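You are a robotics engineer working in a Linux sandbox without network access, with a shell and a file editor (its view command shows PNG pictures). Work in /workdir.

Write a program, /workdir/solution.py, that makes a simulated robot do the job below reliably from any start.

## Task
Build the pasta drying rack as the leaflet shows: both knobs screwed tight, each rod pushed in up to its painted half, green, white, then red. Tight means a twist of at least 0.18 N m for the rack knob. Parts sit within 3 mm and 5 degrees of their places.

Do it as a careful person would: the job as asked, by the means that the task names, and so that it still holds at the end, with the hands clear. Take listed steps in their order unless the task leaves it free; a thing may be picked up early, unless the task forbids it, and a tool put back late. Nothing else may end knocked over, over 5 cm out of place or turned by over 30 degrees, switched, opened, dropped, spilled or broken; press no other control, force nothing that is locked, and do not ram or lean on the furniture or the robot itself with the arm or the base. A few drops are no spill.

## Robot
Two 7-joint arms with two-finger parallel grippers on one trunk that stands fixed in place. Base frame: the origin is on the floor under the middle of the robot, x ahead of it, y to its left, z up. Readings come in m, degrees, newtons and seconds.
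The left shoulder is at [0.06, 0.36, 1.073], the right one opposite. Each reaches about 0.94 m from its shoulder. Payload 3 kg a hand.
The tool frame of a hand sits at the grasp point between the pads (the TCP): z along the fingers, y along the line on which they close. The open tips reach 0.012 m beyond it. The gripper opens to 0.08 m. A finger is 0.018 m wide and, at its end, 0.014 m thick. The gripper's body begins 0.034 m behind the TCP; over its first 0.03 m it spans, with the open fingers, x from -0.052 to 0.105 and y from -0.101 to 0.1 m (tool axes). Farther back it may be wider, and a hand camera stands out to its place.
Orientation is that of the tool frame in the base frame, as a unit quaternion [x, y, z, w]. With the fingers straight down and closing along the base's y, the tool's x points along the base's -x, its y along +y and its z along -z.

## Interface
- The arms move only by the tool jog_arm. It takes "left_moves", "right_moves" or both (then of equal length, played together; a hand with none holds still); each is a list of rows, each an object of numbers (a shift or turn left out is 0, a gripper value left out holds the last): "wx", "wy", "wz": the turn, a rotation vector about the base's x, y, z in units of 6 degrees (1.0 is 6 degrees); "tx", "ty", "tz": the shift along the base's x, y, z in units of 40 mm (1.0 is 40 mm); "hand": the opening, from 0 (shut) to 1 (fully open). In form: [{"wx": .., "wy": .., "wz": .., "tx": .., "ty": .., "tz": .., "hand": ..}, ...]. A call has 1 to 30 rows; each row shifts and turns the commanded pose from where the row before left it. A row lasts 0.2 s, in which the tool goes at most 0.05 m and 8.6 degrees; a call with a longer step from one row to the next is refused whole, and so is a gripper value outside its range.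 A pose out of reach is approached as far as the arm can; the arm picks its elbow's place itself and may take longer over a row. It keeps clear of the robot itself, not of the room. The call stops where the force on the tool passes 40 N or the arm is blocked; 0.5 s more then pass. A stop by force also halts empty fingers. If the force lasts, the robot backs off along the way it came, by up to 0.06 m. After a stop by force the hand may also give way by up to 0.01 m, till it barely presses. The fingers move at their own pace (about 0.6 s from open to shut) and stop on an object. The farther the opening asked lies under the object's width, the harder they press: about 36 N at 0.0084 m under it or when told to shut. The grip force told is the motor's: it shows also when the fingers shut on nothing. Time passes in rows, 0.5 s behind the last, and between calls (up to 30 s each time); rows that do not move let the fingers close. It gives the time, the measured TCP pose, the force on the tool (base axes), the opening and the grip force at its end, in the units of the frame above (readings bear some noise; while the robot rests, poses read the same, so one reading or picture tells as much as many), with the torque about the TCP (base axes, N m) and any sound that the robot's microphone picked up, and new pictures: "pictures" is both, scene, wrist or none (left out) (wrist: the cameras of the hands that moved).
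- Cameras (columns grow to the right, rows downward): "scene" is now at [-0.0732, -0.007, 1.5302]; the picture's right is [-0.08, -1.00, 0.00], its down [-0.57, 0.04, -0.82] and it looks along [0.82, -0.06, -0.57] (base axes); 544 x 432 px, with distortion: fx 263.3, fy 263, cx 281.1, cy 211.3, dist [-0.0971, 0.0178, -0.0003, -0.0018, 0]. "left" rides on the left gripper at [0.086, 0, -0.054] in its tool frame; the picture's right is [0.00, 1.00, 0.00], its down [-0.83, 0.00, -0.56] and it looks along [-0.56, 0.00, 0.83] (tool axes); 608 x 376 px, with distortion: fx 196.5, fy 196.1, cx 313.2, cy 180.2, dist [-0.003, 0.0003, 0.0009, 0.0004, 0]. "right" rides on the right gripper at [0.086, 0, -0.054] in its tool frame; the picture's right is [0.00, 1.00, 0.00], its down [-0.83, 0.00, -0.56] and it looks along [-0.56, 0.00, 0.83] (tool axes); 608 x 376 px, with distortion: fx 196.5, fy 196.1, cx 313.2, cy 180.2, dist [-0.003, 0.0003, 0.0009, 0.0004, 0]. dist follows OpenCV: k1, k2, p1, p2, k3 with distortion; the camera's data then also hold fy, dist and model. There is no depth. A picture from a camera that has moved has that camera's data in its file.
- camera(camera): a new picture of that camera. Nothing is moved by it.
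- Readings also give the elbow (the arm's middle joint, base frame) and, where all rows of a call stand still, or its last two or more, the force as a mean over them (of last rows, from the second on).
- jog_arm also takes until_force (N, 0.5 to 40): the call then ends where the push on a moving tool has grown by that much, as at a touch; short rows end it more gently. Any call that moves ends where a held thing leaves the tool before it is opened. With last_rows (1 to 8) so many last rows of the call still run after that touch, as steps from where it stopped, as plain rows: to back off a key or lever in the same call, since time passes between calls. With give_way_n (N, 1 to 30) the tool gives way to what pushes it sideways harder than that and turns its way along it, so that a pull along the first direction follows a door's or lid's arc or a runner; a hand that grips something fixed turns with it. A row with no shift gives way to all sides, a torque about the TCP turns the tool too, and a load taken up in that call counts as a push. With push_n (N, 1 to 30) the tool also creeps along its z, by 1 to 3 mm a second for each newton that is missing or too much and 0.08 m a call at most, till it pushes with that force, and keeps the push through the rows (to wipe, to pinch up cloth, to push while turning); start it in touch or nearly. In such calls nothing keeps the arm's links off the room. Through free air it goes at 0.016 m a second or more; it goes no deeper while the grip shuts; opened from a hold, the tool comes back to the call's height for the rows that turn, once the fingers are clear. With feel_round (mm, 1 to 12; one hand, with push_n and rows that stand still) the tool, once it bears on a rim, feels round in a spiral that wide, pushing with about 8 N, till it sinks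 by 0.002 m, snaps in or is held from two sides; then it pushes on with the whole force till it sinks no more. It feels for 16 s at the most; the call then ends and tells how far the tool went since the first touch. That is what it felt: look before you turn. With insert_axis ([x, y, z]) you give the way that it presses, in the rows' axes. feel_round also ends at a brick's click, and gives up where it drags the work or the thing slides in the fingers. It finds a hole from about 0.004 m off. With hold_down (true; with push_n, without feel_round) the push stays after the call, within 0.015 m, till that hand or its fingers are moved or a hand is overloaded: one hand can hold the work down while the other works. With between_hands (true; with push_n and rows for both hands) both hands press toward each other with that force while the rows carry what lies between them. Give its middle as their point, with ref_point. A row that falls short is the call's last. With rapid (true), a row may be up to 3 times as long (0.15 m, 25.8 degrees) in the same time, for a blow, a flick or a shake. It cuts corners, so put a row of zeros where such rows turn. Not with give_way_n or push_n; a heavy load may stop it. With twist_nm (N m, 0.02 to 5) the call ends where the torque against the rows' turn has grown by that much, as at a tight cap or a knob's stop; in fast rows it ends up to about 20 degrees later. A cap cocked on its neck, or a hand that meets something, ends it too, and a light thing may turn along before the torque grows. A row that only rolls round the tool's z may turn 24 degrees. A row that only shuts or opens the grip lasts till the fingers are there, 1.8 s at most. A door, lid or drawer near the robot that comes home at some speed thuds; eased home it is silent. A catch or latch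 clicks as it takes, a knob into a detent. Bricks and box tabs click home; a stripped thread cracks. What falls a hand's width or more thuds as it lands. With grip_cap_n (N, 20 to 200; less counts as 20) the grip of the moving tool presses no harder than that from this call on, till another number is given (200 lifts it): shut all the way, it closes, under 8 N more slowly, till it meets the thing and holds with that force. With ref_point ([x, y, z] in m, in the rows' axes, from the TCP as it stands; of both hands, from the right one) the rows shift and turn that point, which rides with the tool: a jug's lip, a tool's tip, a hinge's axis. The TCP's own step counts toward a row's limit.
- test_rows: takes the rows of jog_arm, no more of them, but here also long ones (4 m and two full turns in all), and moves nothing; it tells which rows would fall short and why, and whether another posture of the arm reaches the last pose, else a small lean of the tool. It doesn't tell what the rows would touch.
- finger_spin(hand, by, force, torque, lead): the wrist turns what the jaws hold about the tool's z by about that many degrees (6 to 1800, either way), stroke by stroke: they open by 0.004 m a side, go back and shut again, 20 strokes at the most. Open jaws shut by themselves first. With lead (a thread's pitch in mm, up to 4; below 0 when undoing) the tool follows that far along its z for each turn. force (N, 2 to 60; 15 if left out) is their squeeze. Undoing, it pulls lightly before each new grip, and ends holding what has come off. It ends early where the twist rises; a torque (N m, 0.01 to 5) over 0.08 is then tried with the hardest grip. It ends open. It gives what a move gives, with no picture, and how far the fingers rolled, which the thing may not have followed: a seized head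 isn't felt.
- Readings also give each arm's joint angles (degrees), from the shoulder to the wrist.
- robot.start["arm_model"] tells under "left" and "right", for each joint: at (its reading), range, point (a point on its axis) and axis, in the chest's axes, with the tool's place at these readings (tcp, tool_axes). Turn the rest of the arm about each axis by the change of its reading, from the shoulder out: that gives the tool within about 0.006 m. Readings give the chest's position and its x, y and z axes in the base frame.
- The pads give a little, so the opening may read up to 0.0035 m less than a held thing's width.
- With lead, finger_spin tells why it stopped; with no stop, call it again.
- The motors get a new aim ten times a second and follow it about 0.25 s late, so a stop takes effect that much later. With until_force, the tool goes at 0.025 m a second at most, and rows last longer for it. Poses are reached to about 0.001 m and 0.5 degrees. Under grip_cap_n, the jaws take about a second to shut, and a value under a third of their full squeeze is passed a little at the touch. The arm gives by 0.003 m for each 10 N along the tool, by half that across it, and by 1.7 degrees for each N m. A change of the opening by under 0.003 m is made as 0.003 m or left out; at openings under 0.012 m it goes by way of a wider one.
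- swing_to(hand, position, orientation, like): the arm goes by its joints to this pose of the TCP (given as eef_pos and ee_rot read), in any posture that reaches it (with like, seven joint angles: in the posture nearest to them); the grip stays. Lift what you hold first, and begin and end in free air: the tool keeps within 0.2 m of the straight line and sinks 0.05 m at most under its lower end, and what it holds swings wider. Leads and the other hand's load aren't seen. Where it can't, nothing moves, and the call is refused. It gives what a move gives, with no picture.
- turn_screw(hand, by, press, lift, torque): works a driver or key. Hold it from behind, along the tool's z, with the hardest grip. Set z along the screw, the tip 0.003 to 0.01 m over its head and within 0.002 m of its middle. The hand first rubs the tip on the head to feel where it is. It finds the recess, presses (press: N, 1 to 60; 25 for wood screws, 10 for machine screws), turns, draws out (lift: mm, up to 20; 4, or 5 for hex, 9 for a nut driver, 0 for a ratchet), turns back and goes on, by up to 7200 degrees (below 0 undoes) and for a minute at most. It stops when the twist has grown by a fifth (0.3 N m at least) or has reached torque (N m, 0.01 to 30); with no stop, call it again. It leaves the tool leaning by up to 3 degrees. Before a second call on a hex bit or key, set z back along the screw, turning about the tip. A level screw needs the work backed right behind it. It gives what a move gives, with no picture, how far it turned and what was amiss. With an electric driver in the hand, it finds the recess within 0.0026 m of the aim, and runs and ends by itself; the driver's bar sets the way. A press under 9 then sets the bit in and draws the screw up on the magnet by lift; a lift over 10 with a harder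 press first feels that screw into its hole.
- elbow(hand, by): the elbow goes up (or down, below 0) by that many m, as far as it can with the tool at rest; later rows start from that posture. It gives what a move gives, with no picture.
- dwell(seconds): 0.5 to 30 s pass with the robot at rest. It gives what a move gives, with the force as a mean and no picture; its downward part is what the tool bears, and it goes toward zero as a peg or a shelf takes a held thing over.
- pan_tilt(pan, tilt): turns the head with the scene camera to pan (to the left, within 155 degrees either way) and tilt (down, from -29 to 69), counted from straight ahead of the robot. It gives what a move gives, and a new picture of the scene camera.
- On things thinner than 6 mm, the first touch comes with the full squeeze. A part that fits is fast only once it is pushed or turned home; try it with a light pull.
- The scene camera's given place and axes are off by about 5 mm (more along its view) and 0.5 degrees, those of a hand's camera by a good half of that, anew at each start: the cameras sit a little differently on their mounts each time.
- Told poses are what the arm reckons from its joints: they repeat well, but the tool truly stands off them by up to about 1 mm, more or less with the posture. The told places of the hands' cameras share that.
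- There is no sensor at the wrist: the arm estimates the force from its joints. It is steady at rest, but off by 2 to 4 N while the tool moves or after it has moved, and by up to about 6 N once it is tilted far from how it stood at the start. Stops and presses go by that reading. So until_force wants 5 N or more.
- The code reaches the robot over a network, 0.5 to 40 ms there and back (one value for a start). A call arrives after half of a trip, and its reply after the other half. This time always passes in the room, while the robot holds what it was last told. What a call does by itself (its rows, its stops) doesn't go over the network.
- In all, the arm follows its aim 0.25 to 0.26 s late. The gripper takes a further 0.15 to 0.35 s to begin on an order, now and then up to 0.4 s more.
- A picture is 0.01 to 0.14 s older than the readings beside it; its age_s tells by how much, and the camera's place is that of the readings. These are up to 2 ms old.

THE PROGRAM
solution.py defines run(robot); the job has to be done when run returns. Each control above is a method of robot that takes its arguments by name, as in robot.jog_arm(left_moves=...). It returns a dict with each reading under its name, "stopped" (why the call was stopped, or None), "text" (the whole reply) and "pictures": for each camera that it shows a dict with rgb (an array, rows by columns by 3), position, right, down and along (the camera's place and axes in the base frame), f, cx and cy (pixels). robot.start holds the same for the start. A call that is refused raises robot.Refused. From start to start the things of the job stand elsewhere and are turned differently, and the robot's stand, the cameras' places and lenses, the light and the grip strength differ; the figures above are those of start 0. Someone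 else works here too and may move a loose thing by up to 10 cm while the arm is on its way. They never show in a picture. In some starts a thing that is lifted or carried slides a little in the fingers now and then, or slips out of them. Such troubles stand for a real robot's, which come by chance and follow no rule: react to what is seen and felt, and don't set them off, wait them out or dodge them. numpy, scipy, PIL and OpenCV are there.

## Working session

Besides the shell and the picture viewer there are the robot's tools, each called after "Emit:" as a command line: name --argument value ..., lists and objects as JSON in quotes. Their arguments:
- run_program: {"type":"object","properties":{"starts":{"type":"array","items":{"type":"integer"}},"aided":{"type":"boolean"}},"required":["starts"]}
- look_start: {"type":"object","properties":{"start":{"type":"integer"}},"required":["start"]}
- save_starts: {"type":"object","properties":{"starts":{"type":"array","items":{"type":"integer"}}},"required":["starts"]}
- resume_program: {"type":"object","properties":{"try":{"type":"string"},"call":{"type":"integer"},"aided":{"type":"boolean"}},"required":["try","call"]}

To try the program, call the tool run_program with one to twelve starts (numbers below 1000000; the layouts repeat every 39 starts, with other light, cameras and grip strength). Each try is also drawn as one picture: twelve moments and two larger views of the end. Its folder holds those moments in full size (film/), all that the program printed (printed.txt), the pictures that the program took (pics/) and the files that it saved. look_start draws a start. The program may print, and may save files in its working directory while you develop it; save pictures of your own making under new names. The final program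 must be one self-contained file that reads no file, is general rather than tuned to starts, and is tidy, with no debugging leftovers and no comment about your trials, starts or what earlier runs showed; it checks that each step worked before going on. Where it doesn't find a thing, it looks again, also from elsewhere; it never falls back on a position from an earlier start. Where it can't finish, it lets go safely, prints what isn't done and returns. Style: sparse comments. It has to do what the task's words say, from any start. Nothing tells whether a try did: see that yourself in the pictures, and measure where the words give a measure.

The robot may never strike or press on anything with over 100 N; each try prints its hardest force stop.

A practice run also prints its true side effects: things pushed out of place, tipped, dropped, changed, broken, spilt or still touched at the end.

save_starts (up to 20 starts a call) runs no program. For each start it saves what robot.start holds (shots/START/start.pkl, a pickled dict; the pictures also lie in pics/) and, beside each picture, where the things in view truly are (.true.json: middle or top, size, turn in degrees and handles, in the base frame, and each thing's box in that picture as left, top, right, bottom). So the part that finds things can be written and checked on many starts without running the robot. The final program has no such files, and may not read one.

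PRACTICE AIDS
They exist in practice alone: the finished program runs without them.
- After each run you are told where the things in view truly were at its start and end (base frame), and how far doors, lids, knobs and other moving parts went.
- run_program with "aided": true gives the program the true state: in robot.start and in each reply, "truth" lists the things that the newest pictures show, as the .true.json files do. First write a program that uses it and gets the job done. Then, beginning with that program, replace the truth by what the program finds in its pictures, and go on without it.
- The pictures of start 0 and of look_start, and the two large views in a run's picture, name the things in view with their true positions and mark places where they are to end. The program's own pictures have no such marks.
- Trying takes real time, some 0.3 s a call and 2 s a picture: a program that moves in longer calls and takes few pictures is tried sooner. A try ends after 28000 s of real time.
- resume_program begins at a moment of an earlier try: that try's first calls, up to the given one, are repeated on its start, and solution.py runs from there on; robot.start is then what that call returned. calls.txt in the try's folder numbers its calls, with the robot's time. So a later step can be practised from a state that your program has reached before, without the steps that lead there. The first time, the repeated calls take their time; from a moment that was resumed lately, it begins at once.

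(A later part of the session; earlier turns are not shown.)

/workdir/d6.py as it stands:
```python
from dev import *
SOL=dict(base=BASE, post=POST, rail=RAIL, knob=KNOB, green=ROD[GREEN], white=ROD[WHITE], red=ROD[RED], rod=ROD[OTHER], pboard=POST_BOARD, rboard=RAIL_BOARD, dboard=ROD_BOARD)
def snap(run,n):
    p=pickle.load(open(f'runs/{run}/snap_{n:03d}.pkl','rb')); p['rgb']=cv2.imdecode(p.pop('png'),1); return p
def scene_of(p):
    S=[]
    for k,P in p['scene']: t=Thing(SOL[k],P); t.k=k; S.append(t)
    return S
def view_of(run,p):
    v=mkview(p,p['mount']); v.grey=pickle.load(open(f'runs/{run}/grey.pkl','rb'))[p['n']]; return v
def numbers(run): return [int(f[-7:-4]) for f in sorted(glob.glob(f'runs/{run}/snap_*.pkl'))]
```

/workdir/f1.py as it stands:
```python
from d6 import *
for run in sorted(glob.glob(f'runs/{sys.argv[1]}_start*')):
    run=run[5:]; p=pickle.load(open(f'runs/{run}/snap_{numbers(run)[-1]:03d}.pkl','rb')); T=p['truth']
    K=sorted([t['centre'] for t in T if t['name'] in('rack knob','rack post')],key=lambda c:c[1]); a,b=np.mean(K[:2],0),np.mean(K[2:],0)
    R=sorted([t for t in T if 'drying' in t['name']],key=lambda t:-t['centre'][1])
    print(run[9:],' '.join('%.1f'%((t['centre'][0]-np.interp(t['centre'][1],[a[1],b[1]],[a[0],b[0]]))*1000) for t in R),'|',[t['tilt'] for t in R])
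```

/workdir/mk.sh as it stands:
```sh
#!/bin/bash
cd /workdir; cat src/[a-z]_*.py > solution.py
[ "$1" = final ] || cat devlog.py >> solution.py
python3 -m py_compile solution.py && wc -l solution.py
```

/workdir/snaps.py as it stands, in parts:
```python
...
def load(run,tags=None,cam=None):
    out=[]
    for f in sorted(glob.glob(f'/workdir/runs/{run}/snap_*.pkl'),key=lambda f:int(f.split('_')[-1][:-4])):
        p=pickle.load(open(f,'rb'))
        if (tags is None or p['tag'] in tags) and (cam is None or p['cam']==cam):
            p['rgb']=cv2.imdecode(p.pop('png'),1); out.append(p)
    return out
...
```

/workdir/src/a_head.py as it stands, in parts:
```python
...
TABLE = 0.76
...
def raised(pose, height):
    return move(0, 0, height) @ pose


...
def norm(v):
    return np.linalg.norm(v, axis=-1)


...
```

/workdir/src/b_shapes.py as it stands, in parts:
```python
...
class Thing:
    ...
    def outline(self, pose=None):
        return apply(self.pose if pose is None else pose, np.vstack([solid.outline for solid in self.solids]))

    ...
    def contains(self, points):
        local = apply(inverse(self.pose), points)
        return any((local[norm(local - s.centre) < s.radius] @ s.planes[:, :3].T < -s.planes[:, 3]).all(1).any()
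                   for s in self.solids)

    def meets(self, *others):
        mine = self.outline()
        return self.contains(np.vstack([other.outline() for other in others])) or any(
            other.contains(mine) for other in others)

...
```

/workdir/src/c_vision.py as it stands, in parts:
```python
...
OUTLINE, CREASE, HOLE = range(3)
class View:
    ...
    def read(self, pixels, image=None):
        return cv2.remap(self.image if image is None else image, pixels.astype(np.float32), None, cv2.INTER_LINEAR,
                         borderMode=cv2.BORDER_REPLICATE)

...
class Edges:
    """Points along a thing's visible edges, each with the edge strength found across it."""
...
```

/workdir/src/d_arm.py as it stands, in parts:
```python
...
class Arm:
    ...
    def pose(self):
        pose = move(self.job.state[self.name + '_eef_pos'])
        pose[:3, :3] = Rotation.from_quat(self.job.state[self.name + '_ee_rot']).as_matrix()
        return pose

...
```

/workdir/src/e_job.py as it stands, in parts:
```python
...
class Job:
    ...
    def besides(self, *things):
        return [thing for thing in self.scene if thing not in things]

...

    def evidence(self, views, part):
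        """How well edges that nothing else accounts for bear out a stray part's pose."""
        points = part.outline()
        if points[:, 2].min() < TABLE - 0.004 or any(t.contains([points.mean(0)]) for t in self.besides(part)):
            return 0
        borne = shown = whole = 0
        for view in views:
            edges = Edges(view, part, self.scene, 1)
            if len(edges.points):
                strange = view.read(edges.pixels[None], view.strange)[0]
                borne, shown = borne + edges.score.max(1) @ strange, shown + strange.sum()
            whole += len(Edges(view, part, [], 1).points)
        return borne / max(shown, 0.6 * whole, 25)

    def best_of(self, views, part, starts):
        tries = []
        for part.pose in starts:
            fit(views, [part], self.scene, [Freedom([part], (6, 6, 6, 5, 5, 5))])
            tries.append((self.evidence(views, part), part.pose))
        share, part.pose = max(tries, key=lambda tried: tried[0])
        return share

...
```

View /workdir/v/m.png

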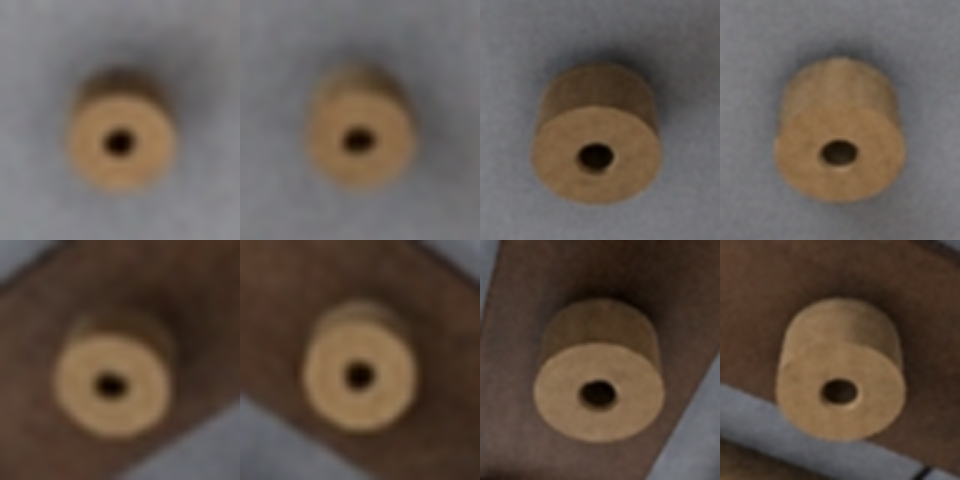

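```bash
cd /workdir && export OMP_NUM_THREADS=1 && cat ed.py && python3 - <<'E'
import re
p='src/e_job.py'; s=open(p).read()
a=s.index('    def evidence(self'); b=s.index('    def best_of(')
s=s[:a]+'''    def evidence(self, views, part):
        """How well edges that nothing else accounts for bear out a stray part's pose. A hole tells which way is up."""
        points, others = part.outline(), self.besides(part)
        height = points[:, 2].min() - TABLE
        if height < -0.004 or any(thing.contains([points.mean(0)]) for thing in others):
            return 0
        floats = height > 0.005 and not Thing(part.solids, raised(part.pose, -0.005)).meets(*others)
        borne = shown = whole = 0
        holes = []
        for view in views:
            edges = Edges(view, part, self.scene, 1)
            if len(edges.points):
                strange, score = view.read(edges.pixels[None], view.strange)[0], edges.score.max(1)
                borne, shown = borne + score @ strange, shown + strange.sum()
                holes.extend((score * strange)[edges.kind == HOLE])
            whole += len(Edges(view, part, [], 1).points)
        return borne / max(shown, 0.6 * whole, 25) * (1 + 0.15 * sum(holes) / max(len(holes), 8) - 0.06 * floats)

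'''+s[b:]
open(p,'w').write(s)
E
cp z1.txt z1_old.txt; python3 z5.py; time python3 z1.py; diff <(cut -d' ' -f1-5 z1_old.txt) <(cut -d' ' -f1-5 z1.txt)
```

```text
def sub(path, a, b):
    path='/workdir/src/'+path; s=open(path).read(); assert s.count(a)==1,(path,a,s.count(a)); open(path,'w').write(s.replace(a,b))
def between(path, a, b, new):
    path='/workdir/src/'+path; s=open(path).read(); i=s.index(a); j=s.index(b,i) if b else len(s); open(path,'w').write(s[:i]+new+s[j:])
025_start10 [0.639, 0.664, 0.773] 180
1.03 [ 0.1 -0.9  1.6] [ 0.02  0.03 -1.  ] 761.5
1.03 [ 0.  -0.9  1.7] [ 0.02  0.03 -1.  ] 761.6
1.02 [ 0.1 -0.9  1.6] [ 0.02  0.03 -1.  ] 761.5
1.01 [ 0.1 -0.9  1.6] [ 0.02  0.02 -1.  ] 761.6
1.01 [ 0.1 -0.9  1.7] [ 0.02  0.02 -1.  ] 761.6
0.87 [-0.1 -1.   7.2] [-0.01 -0.02  1.  ] 766.9
0.86 [-0. -1.  7.] [-0.01 -0.02  1.  ] 766.8
025_start10 [0.68, 0.123, 0.787] 180
0.97 [-0.3 -0.5  1.2] [ 0.02 -0.   -1.  ] 775.2
0.97 [-0.3 -0.5  1.1] [ 0.02 -0.   -1.  ] 775.2
0.97 [-0.3 -0.4  1.2] [ 0.02 -0.   -1.  ] 775.2
0.96 [-0.3 -0.4  1.2] [ 0.02 -0.   -1.  ] 775.2
0.96 [-0.3 -0.4  1.2] [ 0.02 -0.   -1.  ] 775.2
0.76 [-0.3 -0.4  6.6] [ 0.01 -0.    1.  ] 780.6
0.75 [-0.3 -0.4  6.5] [ 0.02 -0.01  1.  ] 780.3
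Counter({'ok': 65, 'FALSE': 35, 'tilt': 9})
0a1,36
> 018:1:42 white d0.02 t87 ok
> 018:10:42 red d0.09 t102 tilt
> 018:16:42 rail d0.05 t0 ok
> 018:23:41 white d0.17 t112 FALSE
> 018:23:48 white d0.02 t112 tilt
> 018:23:73 white d0.20 t112 tilt
> 018:23:79 white d0.40 t112 FALSE
> 018:23:86 white d0.28 t112 FALSE
> 018:23:124 white d0.27 t112 FALSE
> 018:23:138 white d0.17 t112 FALSE
> 018:3:41 knob d0.00 t0 tilt
> 018:5:42 knob d0.04 t90 ok
> 018:6:41 rail d0.00 t0 ok
> 018:8:41 green d0.00 t90 ok
> 018:9:42 knob d0.02 t0 ok
> 019:0:42 post d0.13 t90 ok
> 019:1:42 white d0.04 t87 ok
> 019:10:42 red d0.09 t102 tilt
> 019:16:42 rail d0.05 t0 ok
> 019:23:41 white d0.11 t90 ok
> 019:3:42 knob d0.07 t0 ok
> 019:5:42 knob d0.04 t86 ok
> 019:6:42 rail d0.06 t0 ok
> 019:6:48 rail d0.09 t0 ok
> 019:6:128 rail d0.04 t117 ok
> 019:6:134 rail d0.19 t117 ok
> 019:6:146 rail d0.27 t117 FALSE
> 019:6:153 rail d0.41 t117 FALSE
> 019:6:171 rail d0.19 t117 ok
> 019:6:183 rail d0.28 t117 FALSE
> 019:7:71 post d0.08 t90 ok
> 019:8:41 green d0.01 t87 ok
> 019:9:42 knob d0.02 t0 tilt
> 020:0:42 post d0.22 t96 FALSE
> 020:0:49 post d0.53 t96 FALSE
> 020:0:56 post d0.23 t96 FALSE
1a38,69
> 020:3:42 knob d0.07 t0 ok
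> 020:3:59 knob d0.11 t0 ok
> 020:7:65 post d0.16 t98 ok
> 020:8:41 green d0.01 t87 ok
> 020:9:42 knob d0.02 t0 ok
> 021:124:419 green d0.00 t91 ok
> 021:124:573 red d0.01 t87 ok
> 021:136:91 rail d0.02 t98 ok
> 021:136:97 rail d0.15 t98 ok
> 021:136:109 rail d0.34 t98 FALSE
> 021:136:116 rail d0.32 t98 FALSE
> 021:136:128 rail d0.02 t98 ok
> 021:136:134 rail d0.15 t98 ok
> 021:136:146 rail d0.34 t98 FALSE
> 021:136:187 rail d0.02 t98 ok
> 021:142:386 green d0.01 t91 ok
> 021:142:554 red d0.03 t87 ok
> 021:150:337 green d0.02 t87 ok
> 021:155:140 knob d0.42 t0 FALSE
> 021:155:147 knob d0.16 t0 tilt
> 021:155:166 knob d0.16 t0 ok
> 023:0:43 post d0.20 t90 ok
> 023:1:68 post d0.07 t90 ok
> 023:10:118 knob d0.15 t180 ok
> 023:10:137 knob d0.15 t180 ok
> 023:4:94 rail d0.03 t177 ok
> 023:5:94 rail d0.10 t180 ok
> 023:6:118 knob d0.09 t90 ok
> 023:7:56 post d0.30 t93 FALSE
> 023:7:75 post d0.20 t93 FALSE
> 023:7:87 post d0.19 t93 ok
> 023:7:111 post d0.18 t93 ok
2a71,77
> 023:8:134 knob d0.20 t0 ok
> 023:8:141 knob d0.32 t0 FALSE
> 023:8:147 knob d0.27 t0 FALSE
> 023:8:155 knob d0.37 t0 FALSE
> 023:9:108 rail d0.07 t0 ok
> 023:9:114 rail d0.07 t0 ok
> 024:0:43 post d0.21 t90 FALSE
3a79,89
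> 024:0:57 post d0.21 t90 ok
> 024:0:64 post d0.26 t90 FALSE
> 024:0:71 post d0.39 t90 FALSE
> 024:0:89 post d0.31 t90 FALSE
> 024:1:68 post d0.08 t90 ok
> 024:10:118 knob d0.20 t86 tilt
> 024:16:131 knob d0.02 t90 ok
> 024:16:242 knob d0.00 t90 ok
> 024:3:68 post d0.13 t95 ok
> 024:4:94 rail d0.05 t118 ok
> 024:5:93 rail d0.05 t38 ok
5a92,98
> 024:7:56 post d0.29 t85 FALSE
> 024:7:63 post d0.15 t85 ok
> 024:7:69 post d0.12 t85 ok
> 024:7:75 post d0.18 t85 ok
> 024:7:82 post d0.46 t85 FALSE
> 024:7:121 post d0.46 t85 FALSE
> 024:7:218 post d0.37 t85 FALSE
6a100,109
> 024:8:126 knob d0.20 t0 tilt
> 024:8:133 knob d0.31 t0 FALSE
> 024:8:139 knob d0.26 t0 FALSE
> 024:8:166 knob d0.31 t0 FALSE
> 024:8:186 knob d0.34 t0 FALSE
> 024:8:208 knob d0.34 t0 FALSE
> 024:8:232 knob d0.33 t0 FALSE
> 024:9:109 rail d0.07 t0 ok
> 024:9:115 rail d0.04 t0 ok
> 024:9:139 rail d0.07 t0 ok
real	6m55.143s
user	13m30.382s
sys	0m7.928s
```

```bash
cd /workdir && grep -n "floats" src/e_job.py && cp -r src old/src_v6b && ./mk.sh && awk 'length>120' solution.py | head -3 | cut -c1-60; export OMP_NUM_THREADS=1; head -30 mock.py
```

```text
267:        floats = height > 0.005 and not Thing(part.solids, raised(part.pose, -0.005)).meets(*others)
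277:        return borne / max(shown, 0.6 * whole, 25) * (1 + 0.15 * sum(holes) / max(len(holes), 8) - 0.06 * floats)
1524 solution.py
    def __init__(s, robot): s.r = robot; s.start = robot.sta
            if isinstance(f.f_locals.get('self'), Job) and f
            aim = getattr(s.job, h).aim; R = np.eye(4); R[:3
from dev import *
import collections
def box(lo,hi,d=0.012):
    g=np.stack(np.meshgrid(*[np.linspace(a,b,max(2,int((b-a)/d)+1)) for a,b in zip(lo,hi)],indexing='ij'),-1).reshape(-1,3)
    return g[((g==lo)|(g==hi)).any(1)]
BODY=np.vstack([box((-.052,-.101,-.11),(.036,.101,-.034)),box((.036,-.03,-.085),(.105,.03,-.034)),box((-.05,-.05,-.26),(.05,.05,-.11),.02)])
def fingers(o): return np.vstack([box((-.009,min(s*o/2,s*(o/2+.014)),-.007),(.009,max(s*o/2,s*(o/2+.014)),.012),.006) for s in(-1,1)]+[box((-.009,min(s*(o/2+.008),s*(o/2+.03)),-.034),(.009,max(s*(o/2+.008),s*(o/2+.03)),-.022),.008) for s in(-1,1)])
def dist(t,P):
    L=apply(inverse(t.pose),P); d=9
    for s in t.solids:
        if norm(L-s.centre).min()>s.radius+0.03: continue
        d=min(d,(L@s.planes[:,:3].T+s.planes[:,3]).max(1).min())
    return d
def label(t):
    for k,v in dict(base=BASE,post=POST,rail=RAIL,knob=KNOB,g=ROD[GREEN],w=ROD[WHITE],r=ROD[RED],pb=POST_BOARD,rb=RAIL_BOARD,db=ROD_BOARD).items():
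        if t.solids is v: return k
class Mock:
    class Refused(Exception): pass
    def __init__(s,i):
        s.start=pickle.load(open(f'shots/{i}/start.pkl','rb')); s.st={k:v for k,v in s.start.items() if k!='pictures'}; s.t=0; s.pics=0; s.n=0
        s.P={h:tool(s.st,h) for h in('left','right')}; s.W={}
        s.T={}
        for c in ('scene','left','right'):
            for k,v in true_things(json.load(open(f'shots/{i}/pics/000_{c}.true.json'))['things']).items():
                if len(v)>len(s.T.get(k,[])): s.T[k]=v
    def where(s):
        f=sys._getframe(2);o=[]
        while f:
            if isinstance(f.f_locals.get('self'),Job) and f.f_code.co_name not in('attempt','build'): o.append('%s:%d'%(f.f_code.co_name,f.f_lineno))
            f=f.f_back
```

Emit:
run_program --starts '[156,163,165,169,172,176,179,182,184,187,190,194]' --aided true

```text
start 156: the program ran to its end; ended at 974 s after 574 calls; force stops 0; side effects: none; picture: runs/026_start156/film.png
truly, at the start (base frame, m): rack post middle [0.739, 0.298, 0.89], turned -90.0 degrees; rack post middle [0.811, 0.298, 0.89], turned -90.0 degrees; rack rail middle [0.682, 0.033, 0.797], turned -90.0 degrees; green drying rod middle [0.715, -0.21, 0.79], turned -91.0 degrees; green drying rod middle [0.712, -0.352, 0.79], turned -91.0 degrees; white drying rod middle [0.715, -0.174, 0.79], turned -91.0 degrees; white drying rod middle [0.714, -0.282, 0.79], turned -91.0 degrees; white drying rod middle [0.712, -0.39, 0.79], turned -91.0 degrees; red drying rod middle [0.714, -0.246, 0.79], turned -91.0 degrees; red drying rod middle [0.713, -0.318, 0.79], turned -91.0 degrees; rack knob middle [0.66, 0.378, 0.807], turned -90.0 degrees; rack knob middle [0.66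, 0.298, 0.807], turned -90.0 degrees; rail board middle [0.682, 0.033, 0.771], turned -90.0 degrees; pasta rack base middle [0.82, 0.033, 0.779], turned -90.0 degrees; post board middle [0.735, 0.353, 0.783], turned -90.0 degrees; rod board middle [0.714, -0.281, 0.774], turned -91.0 degrees
truly, at the end (base frame, m): rack post middle [0.82, -0.107, 0.881], turned -91.0 degrees; rack post middle [0.82, 0.173, 0.881], turned -91.0 degrees; rack rail middle [0.82, 0.033, 0.973], turned -90.0 degrees; green drying rod middle [0.819, 0.138, 0.973], turned -87.0 degrees; green drying rod middle [0.819, 0.103, 0.973], turned -90.0 degrees; white drying rod middle [0.819, 0.068, 0.973], turned -90.0 degrees; white drying rod middle [0.819, 0.033, 0.973], turned -90.0 degrees; white drying rod middle [0.819, -0.002, 0.973], turned -90.0 degrees; red drying rod middle [0.819, -0.037, 0.973], turned -90.0 degrees; red drying rod middle [0.819, -0.071, 0.973], turned -90.0 degrees; rack knob middle [0.82, -0.107, 1.001], turned -52.0 degrees; rack knob middle [0.82, 0.173, 1.001], turned -70.0 degrees; post board middle [0.735, 0.353, 0.783], turned -90.0 degrees
Trouble: a part slipped out of the fingers
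The rack is built.

start 163: the program ran to its end; ended at 968 s after 563 calls; force stops 0; side effects: none; picture: runs/026_start163/film.png
truly, at the start (base frame, m): rack post middle [0.789, 0.298, 0.89], turned -90.0 degrees; rack post middle [0.861, 0.298, 0.89], turned -90.0 degrees; rack rail middle [0.732, 0.033, 0.797], turned -90.0 degrees; green drying rod middle [0.808, -0.21, 0.79], turned -89.0 degrees; green drying rod middle [0.809, -0.351, 0.79], turned -89.0 degrees; white drying rod middle [0.807, -0.174, 0.79], turned -89.0 degrees; white drying rod middle [0.808, -0.282, 0.79], turned -89.0 degrees; white drying rod middle [0.81, -0.39, 0.79], turned -89.0 degrees; red drying rod middle [0.808, -0.246, 0.79], turned -89.0 degrees; red drying rod middle [0.809, -0.318, 0.79], turned -89.0 degrees; rack knob middle [0.71, 0.378, 0.807], turned -90.0 degrees; rack knob middle [0.71, 0.298, 0.807], turned -90.0 degrees; rail board middle [0.732, 0.033, 0.771], turned -90.0 degrees; post board middle [0.785, 0.353, 0.783], turned -90.0 degrees; pasta rack base middle [0.87, 0.033, 0.779], turned -90.0 degrees
truly, at the end (base frame, m): rack post middle [0.833, -0.106, 0.881], turned -91.0 degrees; rack post middle [0.83, 0.174, 0.881], turned -91.0 degrees; rack rail middle [0.831, 0.034, 0.973], turned -89.0 degrees; green drying rod middle [0.83, 0.139, 0.973], turned -88.0 degrees; green drying rod middle [0.83, 0.104, 0.973], turned -90.0 degrees; white drying rod middle [0.83, 0.069, 0.973], turned -89.0 degrees; white drying rod middle [0.831, 0.034, 0.973], turned -89.0 degrees; white drying rod middle [0.831, -0.001, 0.973], turned -89.0 degrees; red drying rod middle [0.832, -0.036, 0.973], turned -89.0 degrees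; red drying rod middle [0.832, -0.071, 0.973], turned -89.0 degrees; rack knob middle [0.833, -0.106, 1.001], turned -48.0 degrees; rack knob middle [0.83, 0.174, 1.001], turned -71.0 degrees
Trouble: a rod stands off the rail
The rack is built.

start 165: the program ran to its end; ended at 953 s after 559 calls; force stops 0; side effects: none; picture: runs/026_start165/film.png
truly, at the start (base frame, m): rack post middle [0.78, 0.345, 0.89], turned -89.0 degrees; rack post middle [0.852, 0.346, 0.89], turned -89.0 degrees; rack rail middle [0.732, 0.083, 0.797], turned -90.0 degrees; green drying rod middle [0.769, -0.158, 0.79], turned -88.0 degrees; green drying rod middle [0.773, -0.3, 0.79], turned -88.0 degrees; white drying rod middle [0.768, -0.122, 0.79], turned -88.0 degrees; white drying rod middle [0.771, -0.23, 0.79], turned -88.0 degrees; white drying rod middle [0.774, -0.338, 0.79], turned -88.0 degrees; red drying rod middle [0.77, -0.194, 0.79], turned -88.0 degrees; red drying rod middle [0.772, -0.266, 0.79], turned -88.0 degrees; rack knob middle [0.699, 0.423, 0.807], turned -89.0 degrees; rack knob middle [0.701, 0.343, 0.807], turned -89.0 degrees; rail board middle [0.732, 0.083, 0.771], turned -90.0 degrees; rod board middle [0.771, -0.229, 0.774], turned -88.0 degrees; post board middle [0.774, 0.399, 0.783], turned -89.0 degrees
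truly, at the end (base frame, m): rack post middle [0.844, -0.056, 0.881], turned -90.0 degrees; rack post middle [0.839, 0.224, 0.882], turned -90.0 degrees; rack rail middle [0.841, 0.084, 0.973], turned -89.0 degrees; green drying rod middle [0.839, 0.189, 0.973], turned -86.0 degrees; green drying rod middle [0.839, 0.154, 0.973], turned -89.0 degrees; white drying rod middle [0.84, 0.119, 0.973], turned -88.0 degrees; white drying rod middle [0.841, 0.084, 0.973], turned -89.0 degrees; white drying rod middle [0.841, 0.049, 0.973], turned -89.0 degrees; red drying rod middle [0.842, 0.014, 0.973], turned -88.0 degrees; red drying rod middle [0.842, -0.021, 0.973], turned -88.0 degrees; rack knob middle [0.844, -0.056, 1.001], turned -44.0 degrees; rack knob middle [0.839, 0.224, 1.001], turned -61.0 degrees
The rack is built.

start 169: the program ran to its end; ended at 926 s after 549 calls; force stops 0; side effects: none; picture: runs/026_start169/film.png
truly, at the start (base frame, m): rack post middle [0.724, 0.445, 0.89], turned -88.0 degrees; rack post middle [0.796, 0.447, 0.89], turned -88.0 degrees; rack rail middle [0.682, 0.183, 0.797], turned -90.0 degrees; green drying rod middle [0.735, -0.066, 0.79], turned -90.0 degrees; green drying rod middle [0.735, -0.208, 0.79], turned -90.0 degrees; white drying rod middle [0.735, -0.03, 0.79], turned -90.0 degrees; white drying rod middle [0.735, -0.138, 0.79], turned -90.0 degrees; white drying rod middle [0.735, -0.246, 0.79], turned -90.0 degrees; red drying rod middle [0.735, -0.102, 0.79], turned -90.0 degrees; red drying rod middle [0.735, -0.174, 0.79], turned -90.0 degrees; rack knob middle [0.642, 0.523, 0.807], turned -88.0 degrees; rack knob middle [0.645, 0.443, 0.807], turned -88.0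 degrees; rod board middle [0.735, -0.137, 0.774], turned -90.0 degrees; rail board middle [0.682, 0.183, 0.771], turned -90.0 degrees; post board middle [0.718, 0.5, 0.783], turned -88.0 degrees; pasta rack base middle [0.82, 0.183, 0.779], turned -90.0 degrees
truly, at the end (base frame, m): rack post middle [0.818, 0.044, 0.881], turned -92.0 degrees; rack post middle [0.821, 0.324, 0.881], turned -92.0 degrees; rack rail middle [0.82, 0.185, 0.973], turned -91.0 degrees; green drying rod middle [0.821, 0.289, 0.973], turned -90.0 degrees; green drying rod middle [0.82, 0.255, 0.973], turned -90.0 degrees; white drying rod middle [0.82, 0.22, 0.973], turned -87.0 degrees; white drying rod middle [0.82, 0.185, 0.973], turned -88.0 degrees; white drying rod middle [0.819, 0.149, 0.973], turned -89.0 degrees; red drying rod middle [0.819, 0.114, 0.973], turned -90.0 degrees; red drying rod middle [0.818, 0.079, 0.973], turned -90.0 degrees; rack knob middle [0.818, 0.044, 1.001], turned -68.0 degrees; rack knob middle [0.821, 0.324, 1.001], turned -73.0 degrees; post board middle [0.718, 0.5, 0.783], turned -88.0 degrees
The rack is built.

start 172: the program ran to its end; ended at 962 s after 579 calls; force stops 0; side effects: none; picture: runs/026_start172/film.png
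truly, at the start (base frame, m): rack post middle [0.789, 0.448, 0.89], turned -90.0 degrees; rack post middle [0.861, 0.448, 0.89], turned -90.0 degrees; rack rail middle [0.732, 0.183, 0.797], turned -90.0 degrees; green drying rod middle [0.767, -0.061, 0.79], turned -92.0 degrees; green drying rod middle [0.762, -0.202, 0.79], turned -92.0 degrees; white drying rod middle [0.768, -0.025, 0.79], turned -92.0 degrees; white drying rod middle [0.764, -0.133, 0.79], turned -92.0 degrees; white drying rod middle [0.761, -0.241, 0.79], turned -92.0 degrees; red drying rod middle [0.765, -0.097, 0.79], turned -92.0 degrees; red drying rod middle [0.763, -0.169, 0.79], turned -92.0 degrees; rack knob middle [0.71, 0.528, 0.807], turned -90.0 degrees; rack knob middle [0.71, 0.448, 0.807], turned -90.0 degrees; rod board middle [0.764, -0.131, 0.774], turned -92.0 degrees; rail board middle [0.732, 0.183, 0.771], turned -90.0 degrees
truly, at the end (base frame, m): rack post middle [0.849, 0.044, 0.881], turned -91.0 degrees; rack post middle [0.848, 0.324, 0.881], turned -91.0 degrees; rack rail middle [0.849, 0.184, 0.973], turned -90.0 degrees; green drying rod middle [0.847, 0.289, 0.973], turned -89.0 degrees; green drying rod middle [0.847, 0.254, 0.973], turned -90.0 degrees; white drying rod middle [0.848, 0.219, 0.973], turned -89.0 degrees; white drying rod middle [0.848, 0.184, 0.973], turned -86.0 degrees; white drying rod middle [0.849, 0.149, 0.973], turned -87.0 degrees; red drying rod middle [0.848, 0.114, 0.973], turned -88.0 degrees; red drying rod middle [0.849, 0.079, 0.973], turned -89.0 degrees; rack knob middle [0.849, 0.044, 1.001], turned -54.0 degrees; rack knob middle [0.848, 0.324, 1.001], turned -67.0 degrees; post board middle [0.785, 0.503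, 0.783], turned -90.0 degrees
The rack is built.

start 176: the program ran to its end; ended at 894 s after 522 calls; force stops 0; side effects: none; picture: runs/026_start176/film.png
truly, at the start (base frame, m): rack post middle [0.739, 0.348, 0.89], turned -90.0 degrees; rack post middle [0.811, 0.348, 0.89], turned -90.0 degrees; rack rail middle [0.682, 0.083, 0.797], turned -90.0 degrees; green drying rod middle [0.735, -0.166, 0.79], turned -90.0 degrees; green drying rod middle [0.735, -0.308, 0.79], turned -90.0 degrees; white drying rod middle [0.735, -0.13, 0.79], turned -90.0 degrees; white drying rod middle [0.735, -0.238, 0.79], turned -90.0 degrees; white drying rod middle [0.735, -0.346, 0.79], turned -90.0 degrees; red drying rod middle [0.735, -0.202, 0.79], turned -90.0 degrees; red drying rod middle [0.735, -0.274, 0.79], turned -90.0 degrees; rack knob middle [0.66, 0.428, 0.807], turned -90.0 degrees; rack knob middle [0.66, 0.348, 0.807], turned -90.0 degrees; rail board middle [0.682, 0.083, 0.771], turned -90.0 degrees; post board middle [0.735, 0.403, 0.783], turned -90.0 degrees; rod board middle [0.735, -0.237, 0.774], turned -90.0 degrees
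truly, at the end (base frame, m): rack post middle [0.82, -0.057, 0.881], turned -91.0 degrees; rack post middle [0.82, 0.223, 0.881], turned -91.0 degrees; rack rail middle [0.82, 0.083, 0.973], turned -90.0 degrees; green drying rod middle [0.82, 0.188, 0.973], turned -88.0 degrees; green drying rod middle [0.82, 0.153, 0.973], turned -89.0 degrees; white drying rod middle [0.82, 0.118, 0.973], turned -90.0 degrees; white drying rod middle [0.82, 0.083, 0.973], turned -90.0 degrees; white drying rod middle [0.82, 0.047, 0.973], turned -90.0 degrees; red drying rod middle [0.819, 0.013, 0.973], turned -90.0 degrees; red drying rod middle [0.819, -0.022, 0.973], turned -90.0 degrees; rack knob middle [0.82, -0.058, 1.001], turned -63.0 degrees; rack knob middle [0.82, 0.223, 1.001], turned -89.0 degrees; post board middle [0.735, 0.403, 0.783], turned -90.0 degrees
The rack is built.

start 179: the program ran to its end; ended at 1012 s after 616 calls; force stops 0; side effects: none; picture: runs/026_start179/film.png
truly, at the start (base frame, m): rack post middle [0.789, 0.398, 0.89], turned -90.0 degrees; rack post middle [0.861, 0.398, 0.89], turned -90.0 degrees; rack rail middle [0.732, 0.133, 0.797], turned -90.0 degrees; green drying rod middle [0.785, -0.116, 0.79], turned -90.0 degrees; green drying rod middle [0.785, -0.258, 0.79], turned -90.0 degrees; white drying rod middle [0.785, -0.08, 0.79], turned -90.0 degrees; white drying rod middle [0.785, -0.188, 0.79], turned -90.0 degrees; white drying rod middle [0.785, -0.296, 0.79], turned -90.0 degrees; red drying rod middle [0.785, -0.152, 0.79], turned -90.0 degrees; red drying rod middle [0.785, -0.224, 0.79], turned -90.0 degrees; rack knob middle [0.71, 0.478, 0.807], turned -90.0 degrees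; rack knob middle [0.71, 0.398, 0.807], turned -90.0 degrees; rod board middle [0.785, -0.187, 0.774], turned -90.0 degrees; rail board middle [0.732, 0.133, 0.771], turned -90.0 degrees; post board middle [0.785, 0.453, 0.783], turned -90.0 degrees
truly, at the end (base frame, m): rack post middle [0.849, -0.003, 0.881], turned -91.0 degrees; rack post middle [0.848, 0.277, 0.881], turned -91.0 degrees; rack rail middle [0.849, 0.137, 0.973], turned -90.0 degrees; green drying rod middle [0.847, 0.242, 0.973], turned -90.0 degrees; green drying rod middle [0.848, 0.207, 0.973], turned -89.0 degrees; white drying rod middle [0.848, 0.172, 0.973], turned -88.0 degrees; white drying rod middle [0.848, 0.137, 0.973], turned -89.0 degrees; white drying rod middle [0.848, 0.102, 0.973], turned -90.0 degrees; red drying rod middle [0.848, 0.067, 0.973], turned -91.0 degrees; red drying rod middle [0.849, 0.032, 0.973], turned -88.0 degrees; rack knob middle [0.849, -0.003, 1.001], turned -56.0 degrees; rack knob middle [0.848, 0.277, 1.001], turned -106.0 degrees; post board middle [0.785, 0.453, 0.783], turned -90.0 degrees
Trouble: the rack or a board is not to be seen
The rack is built.

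start 182: the program ran to its end; ended at 971 s after 579 calls; force stops 0; side effects: none; picture: runs/026_start182/film.png
truly, at the start (base frame, m): rack post middle [0.789, 0.448, 0.89], turned -90.0 degrees; rack post middle [0.861, 0.448, 0.89], turned -90.0 degrees; rack rail middle [0.732, 0.183, 0.797], turned -90.0 degrees; green drying rod middle [0.78, -0.062, 0.79], turned -91.0 degrees; green drying rod middle [0.776, -0.203, 0.79], turned -91.0 degrees; white drying rod middle [0.781, -0.026, 0.79], turned -91.0 degrees; white drying rod middle [0.778, -0.134, 0.79], turned -91.0 degrees; white drying rod middle [0.775, -0.242, 0.79], turned -91.0 degrees; red drying rod middle [0.779, -0.098, 0.79], turned -91.0 degrees; red drying rod middle [0.777, -0.17, 0.79], turned -91.0 degrees; rack knob middle [0.71, 0.528, 0.807], turned -90.0 degrees; rack knob middle [0.71, 0.448, 0.807], turned -90.0 degrees; rail board middle [0.732, 0.183, 0.771], turned -90.0 degrees; rod board middle [0.778, -0.133, 0.774], turned -91.0 degrees; post board middle [0.785, 0.503, 0.783], turned -90.0 degrees
truly, at the end (base frame, m): rack post middle [0.849, 0.044, 0.881], turned -91.0 degrees; rack post middle [0.849, 0.324, 0.882], turned -91.0 degrees; rack rail middle [0.849, 0.184, 0.973], turned -90.0 degrees; green drying rod middle [0.848, 0.289, 0.973], turned -89.0 degrees; green drying rod middle [0.849, 0.254, 0.973], turned -90.0 degrees; white drying rod middle [0.849, 0.22, 0.973], turned -89.0 degrees; white drying rod middle [0.849, 0.184, 0.973], turned -87.0 degrees; white drying rod middle [0.849, 0.149, 0.973], turned -88.0 degrees; red drying rod middle [0.849, 0.114, 0.973], turned -88.0 degrees; red drying rod middle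 [0.849, 0.079, 0.973], turned -88.0 degrees; rack knob middle [0.849, 0.044, 1.001], turned -50.0 degrees; rack knob middle [0.849, 0.324, 1.001], turned -59.0 degrees; post board middle [0.785, 0.503, 0.783], turned -90.0 degrees
The rack is built.

start 184: the program ran to its end; ended at 1043 s after 620 calls; force stops 0; side effects: none; picture: runs/026_start184/film.png
truly, at the start (base frame, m): rack post middle [0.789, 0.448, 0.89], turned -90.0 degrees; rack post middle [0.861, 0.448, 0.89], turned -90.0 degrees; rack rail middle [0.732, 0.183, 0.797], turned -90.0 degrees; green drying rod middle [0.794, -0.056, 0.79], turned -89.0 degrees; green drying rod middle [0.796, -0.198, 0.79], turned -90.0 degrees; white drying rod middle [0.794, -0.02, 0.79], turned -89.0 degrees; white drying rod middle [0.795, -0.128, 0.79], turned -89.0 degrees; white drying rod middle [0.796, -0.236, 0.79], turned -89.0 degrees; red drying rod middle [0.795, -0.092, 0.79], turned -89.0 degrees; red drying rod middle [0.795, -0.164, 0.79], turned -89.0 degrees; rack knob middle [0.71, 0.528, 0.807], turned -90.0 degrees; rack knob middle [0.71, 0.448, 0.807], turned -90.0 degrees; rail board middle [0.732, 0.183, 0.771], turned -90.0 degrees; rod board middle [0.795, -0.127, 0.774], turned -89.0 degrees
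truly, at the end (base frame, m): rack post middle [0.883, 0.039, 0.881], turned -84.0 degrees; rack post middle [0.847, 0.316, 0.881], turned -84.0 degrees; rack rail middle [0.865, 0.178, 0.973], turned -82.0 degrees; green drying rod middle [0.85, 0.281, 0.973], turned -81.0 degrees; green drying rod middle [0.855, 0.247, 0.973], turned -81.0 degrees; white drying rod middle [0.86, 0.213, 0.973], turned -82.0 degrees; white drying rod middle [0.864, 0.178, 0.973], turned -81.0 degrees; white drying rod middle [0.869, 0.143, 0.973], turned -80.0 degrees; red drying rod middle [0.874, 0.108, 0.973], turned -82.0 degrees; red drying rod middle [0.879, 0.073, 0.973], turned -81.0 degrees; rack knob middle [0.883, 0.039, 1.001], turned -49.0 degrees; rack knob middle [0.847, 0.316, 1.001], turned -52.0 degrees; post board middle [0.785, 0.503, 0.783], turned -90.0 degrees
The rack is built.

start 187: the program ran to its end; ended at 899 s after 524 calls; force stops 0; side effects: none; picture: runs/026_start187/film.png
truly, at the start (base frame, m): rack post middle [0.739, 0.398, 0.89], turned -90.0 degrees; rack post middle [0.811, 0.398, 0.89], turned -90.0 degrees; rack rail middle [0.682, 0.133, 0.797], turned -90.0 degrees; green drying rod middle [0.735, -0.116, 0.79], turned -90.0 degrees; green drying rod middle [0.735, -0.258, 0.79], turned -90.0 degrees; white drying rod middle [0.735, -0.08, 0.79], turned -90.0 degrees; white drying rod middle [0.735, -0.188, 0.79], turned -90.0 degrees; white drying rod middle [0.735, -0.296, 0.79], turned -90.0 degrees; red drying rod middle [0.735, -0.152, 0.79], turned -90.0 degrees; red drying rod middle [0.735, -0.224, 0.79], turned -90.0 degrees; rack knob middle [0.66, 0.478, 0.807], turned -90.0 degrees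; rack knob middle [0.66, 0.398, 0.807], turned -90.0 degrees; rail board middle [0.682, 0.133, 0.771], turned -90.0 degrees; rod board middle [0.735, -0.187, 0.774], turned -90.0 degrees
truly, at the end (base frame, m): rack post middle [0.819, -0.005, 0.881], turned -91.0 degrees; rack post middle [0.822, 0.275, 0.881], turned -92.0 degrees; rack rail middle [0.82, 0.135, 0.973], turned -91.0 degrees; green drying rod middle [0.821, 0.24, 0.973], turned -91.0 degrees; green drying rod middle [0.821, 0.205, 0.973], turned -89.0 degrees; white drying rod middle [0.82, 0.17, 0.973], turned -90.0 degrees; white drying rod middle [0.82, 0.135, 0.973], turned -90.0 degrees; white drying rod middle [0.819, 0.1, 0.973], turned -91.0 degrees; red drying rod middle [0.819, 0.064, 0.973], turned -91.0 degrees; red drying rod middle [0.818, 0.03, 0.973], turned -91.0 degrees; rack knob middle [0.819, -0.005, 1.001], turned -75.0 degrees; rack knob middle [0.822, 0.275, 1.001], turned -89.0 degrees; post board middle [0.735, 0.453, 0.783], turned -90.0 degrees
The rack is built.

start 190: the program ran to its end; ended at 983 s after 586 calls; force stops 0; side effects: none; picture: runs/026_start190/film.png
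truly, at the start (base frame, m): rack post middle [0.789, 0.398, 0.89], turned -90.0 degrees; rack post middle [0.861, 0.398, 0.89], turned -90.0 degrees; rack rail middle [0.732, 0.133, 0.797], turned -90.0 degrees; green drying rod middle [0.758, -0.114, 0.79], turned -90.0 degrees; green drying rod middle [0.757, -0.255, 0.79], turned -90.0 degrees; white drying rod middle [0.758, -0.078, 0.79], turned -90.0 degrees; white drying rod middle [0.758, -0.186, 0.79], turned -90.0 degrees; white drying rod middle [0.757, -0.294, 0.79], turned -90.0 degrees; red drying rod middle [0.758, -0.15, 0.79], turned -90.0 degrees; red drying rod middle [0.757, -0.222, 0.79], turned -90.0 degrees; rack knob middle [0.71, 0.478, 0.807], turned -90.0 degrees; rack knob middle [0.71, 0.398, 0.807], turned -90.0 degrees; rod board middle [0.758, -0.184, 0.774], turned -90.0 degrees; rail board middle [0.732, 0.133, 0.771], turned -90.0 degrees
truly, at the end (base frame, m): rack post middle [0.844, -0.003, 0.881], turned -92.0 degrees; rack post middle [0.848, 0.277, 0.881], turned -92.0 degrees; rack rail middle [0.846, 0.138, 0.973], turned -91.0 degrees; green drying rod middle [0.846, 0.242, 0.973], turned -90.0 degrees; green drying rod middle [0.846, 0.207, 0.973], turned -89.0 degrees; white drying rod middle [0.845, 0.173, 0.973], turned -88.0 degrees; white drying rod middle [0.845, 0.138, 0.973], turned -91.0 degrees; white drying rod middle [0.845, 0.102, 0.973], turned -89.0 degrees; red drying rod middle [0.845, 0.067, 0.973], turned -90.0 degrees; red drying rod middle [0.844, 0.032, 0.973], turned -89.0 degrees; rack knob middle [0.844, -0.003, 1.001], turned -64.0 degrees; rack knob middle [0.848, 0.277, 1.001], turned -64.0 degrees; post board middle [0.785, 0.453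, 0.783], turned -90.0 degrees
The rack is built.

start 194: the program ran to its end; ended at 1000 s after 598 calls; force stops 0; side effects: none; picture: runs/026_start194/film.png
truly, at the start (base frame, m): rack post middle [0.789, 0.398, 0.89], turned -90.0 degrees; rack post middle [0.861, 0.398, 0.89], turned -90.0 degrees; rack rail middle [0.732, 0.133, 0.797], turned -90.0 degrees; green drying rod middle [0.785, -0.116, 0.79], turned -90.0 degrees; green drying rod middle [0.785, -0.258, 0.79], turned -90.0 degrees; white drying rod middle [0.785, -0.08, 0.79], turned -90.0 degrees; white drying rod middle [0.785, -0.188, 0.79], turned -90.0 degrees; white drying rod middle [0.785, -0.296, 0.79], turned -90.0 degrees; red drying rod middle [0.785, -0.152, 0.79], turned -90.0 degrees; red drying rod middle [0.785, -0.224, 0.79], turned -90.0 degrees; rack knob middle [0.71, 0.478, 0.807], turned -90.0 degrees; rack knob middle [0.71, 0.398, 0.807], turned -90.0 degrees; rail board middle [0.732, 0.133, 0.771], turned -90.0 degrees; post board middle [0.785, 0.453, 0.783], turned -90.0 degrees
truly, at the end (base frame, m): rack post middle [0.846, -0.007, 0.881], turned -91.0 degrees; rack post middle [0.846, 0.273, 0.881], turned -91.0 degrees; rack rail middle [0.846, 0.134, 0.973], turned -90.0 degrees; green drying rod middle [0.846, 0.238, 0.973], turned -89.0 degrees; green drying rod middle [0.846, 0.204, 0.973], turned -89.0 degrees; white drying rod middle [0.846, 0.168, 0.973], turned -87.0 degrees; white drying rod middle [0.846, 0.134, 0.973], turned -90.0 degrees; white drying rod middle [0.846, 0.099, 0.973], turned -89.0 degrees; red drying rod middle [0.846, 0.064, 0.973], turned -90.0 degrees; red drying rod middle [0.846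, 0.029, 0.973], turned -90.0 degrees; rack knob middle [0.846, -0.007, 1.001], turned -61.0 degrees; rack knob middle [0.846, 0.273, 1.001], turned -64.0 degrees; post board middle [0.785, 0.453, 0.783], turned -90.0 degrees
The rack is built.
```

```bash
cd /workdir && export OMP_NUM_THREADS=1; cat k3.py | head -40; python3 k3.py 026; python3 f1.py 026
```

```text
import re,sys,glob,pickle,numpy as np
from scipy.spatial.transform import Rotation as R
M=pickle.load(open('shots/0/start.pkl','rb'))['arm_model']
def rot(h,q):
    m=M[h]; T=R.identity()
    for ax,at,a in zip(m['axis'],m['at'],q): T=T*R.from_rotvec(np.array(ax)*(a-at),degrees=True)
    return T
for d in sorted(glob.glob(f'runs/{sys.argv[1]}_start*')):
    L=open(d+'/log.txt').read().split('\n'); out=[]; prev=None; seq=[]
    for l in L:
        if 'look' in l and 'knob_gap' in l and seq:
            c=np.cumsum([s[0] for s in seq]); out.append(' '.join('%d%s'%(x-2120,'S' if s[1] else '') for x,s in list(zip(c,seq))[-4:])); seq=[]
        m=re.match(r'\d+ t\d+ ([lr]) set_knob \[.* o(\S+) q \[(.*?)\](.*)',l)
        if not m: continue
        h=dict(l='left',r='right')[m.group(1)]; o=float(m.group(2)); T=rot(h,list(map(float,m.group(3).split())))
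        if prev and o<40 and prev[0]<40: seq.append((-(T*prev[1].inv()).as_rotvec(degrees=True)[2],'stopped' in l))
        if seq and seq[-1][0]<-20: seq[-1]=(seq[-1][0]+360,seq[-1][1])
        prev=(o,T)
    print(d[14:],' | '.join(out))
156 
163 
165 
169 
172 
176 
179 
182 
184 
187 
190 
194 
156 -1.0 -1.0 -1.0 -1.0 -1.0 -1.0 -1.0 | [92, 92, 92, 92, 92, 92, 92]
163 -0.4 -0.8 -1.1 -0.5 -0.9 -0.2 -0.6 | [92, 92, 92, 92, 92, 92, 92]
165 -0.6 -1.2 -0.9 -0.5 -1.1 -0.8 -1.4 | [92, 92, 92, 92, 92, 92, 92]
169 0.4 -0.3 0.1 0.5 -0.1 0.2 -0.4 | [92, 92, 92, 92, 92, 92, 92]
172 -1.1 -1.2 -0.4 -0.5 0.4 -0.8 0.1 | [92, 92, 92, 92, 92, 92, 92]
176 0.0 0.0 0.0 0.0 0.0 -1.0 -1.0 | [92, 92, 92, 92, 92, 92, 92]
179 -1.1 -0.2 -0.4 -0.5 -0.6 -0.8 0.1 | [92, 91, 92, 92, 92, 92, 92]
182 -1.0 0.0 0.0 0.0 0.0 0.0 0.0 | [92, 92, 92, 92, 92, 92, 92]
184 -1.5 -1.0 -0.4 -0.9 -0.5 -0.0 0.4 | [92, 92, 92, 92, 92, 92, 92]
187 -0.6 -0.2 -0.9 -0.5 -1.1 -0.7 -1.4 | [92, 92, 92, 92, 92, 92, 92]
190 -1.5 -1.0 -1.5 -1.0 -0.5 0.0 -0.5 | [92, 91, 92, 92, 92, 92, 92]
194 0.0 0.0 0.0 0.0 0.0 0.0 0.0 | [92, 92, 92, 92, 92, 92, 92]
```

```bash
cd /workdir && cat > b1.py <<'E'
# true base/rail pose over a run: b1.py run
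from d6 import *
run=sys.argv[1]; last=None
for n in numbers(run):
    p=pickle.load(open(f'runs/{run}/snap_{n:03d}.pkl','rb'))
    T=[t for t in p['truth'] or [] if t['name']=='rack post' and t['centre'][2]<0.885]
    if len(T)==2:
        c=np.array(sorted([t['centre'] for t in T],key=lambda c:c[1]))
        if last is None or norm(c-last).max()>0.0016: print(n,p['cam'],p['tag'],(c[:,:2]*1000).round().astype(int).tolist()); last=c
E
export OMP_NUM_THREADS=1; python3 b1.py 026_start184
```

```text
85 left confirm/overview [[853, 43], [850, 323]]
410 left enter_rod/has_entered [[853, 43], [852, 323]]
543 right enter_rod/has_entered [[866, 41], [850, 320]]
557 right enter_rod/has_entered [[871, 40], [849, 319]]
571 right enter_rod/has_entered [[884, 39], [848, 316]]
```

```bash
cd /workdir && export OMP_NUM_THREADS=1 && cat lg.sh; sed -n '/^520 /,/^575 /p' runs/026_start184/log.txt | cut -c1-215 | sed 's/ q \[[^]]*\]//; s/Tz [^ ]* //'
```

```text
#!/bin/bash
# lg.sh rundir from to
sed -n "$2,$3p" runs/$1/log.txt | sed -E -e 's/ q \[[^]]*\]//' -e 's/stopped in row ([0-9]+) \((left|right) hand\): /STOP\1 /' -e 's/the force on the tool changed by as much as was asked; the commanded pose.*/force/' -e 's/(left|right) hand out of reach.*/OOR/' | cut -c1-${4:-150}
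```

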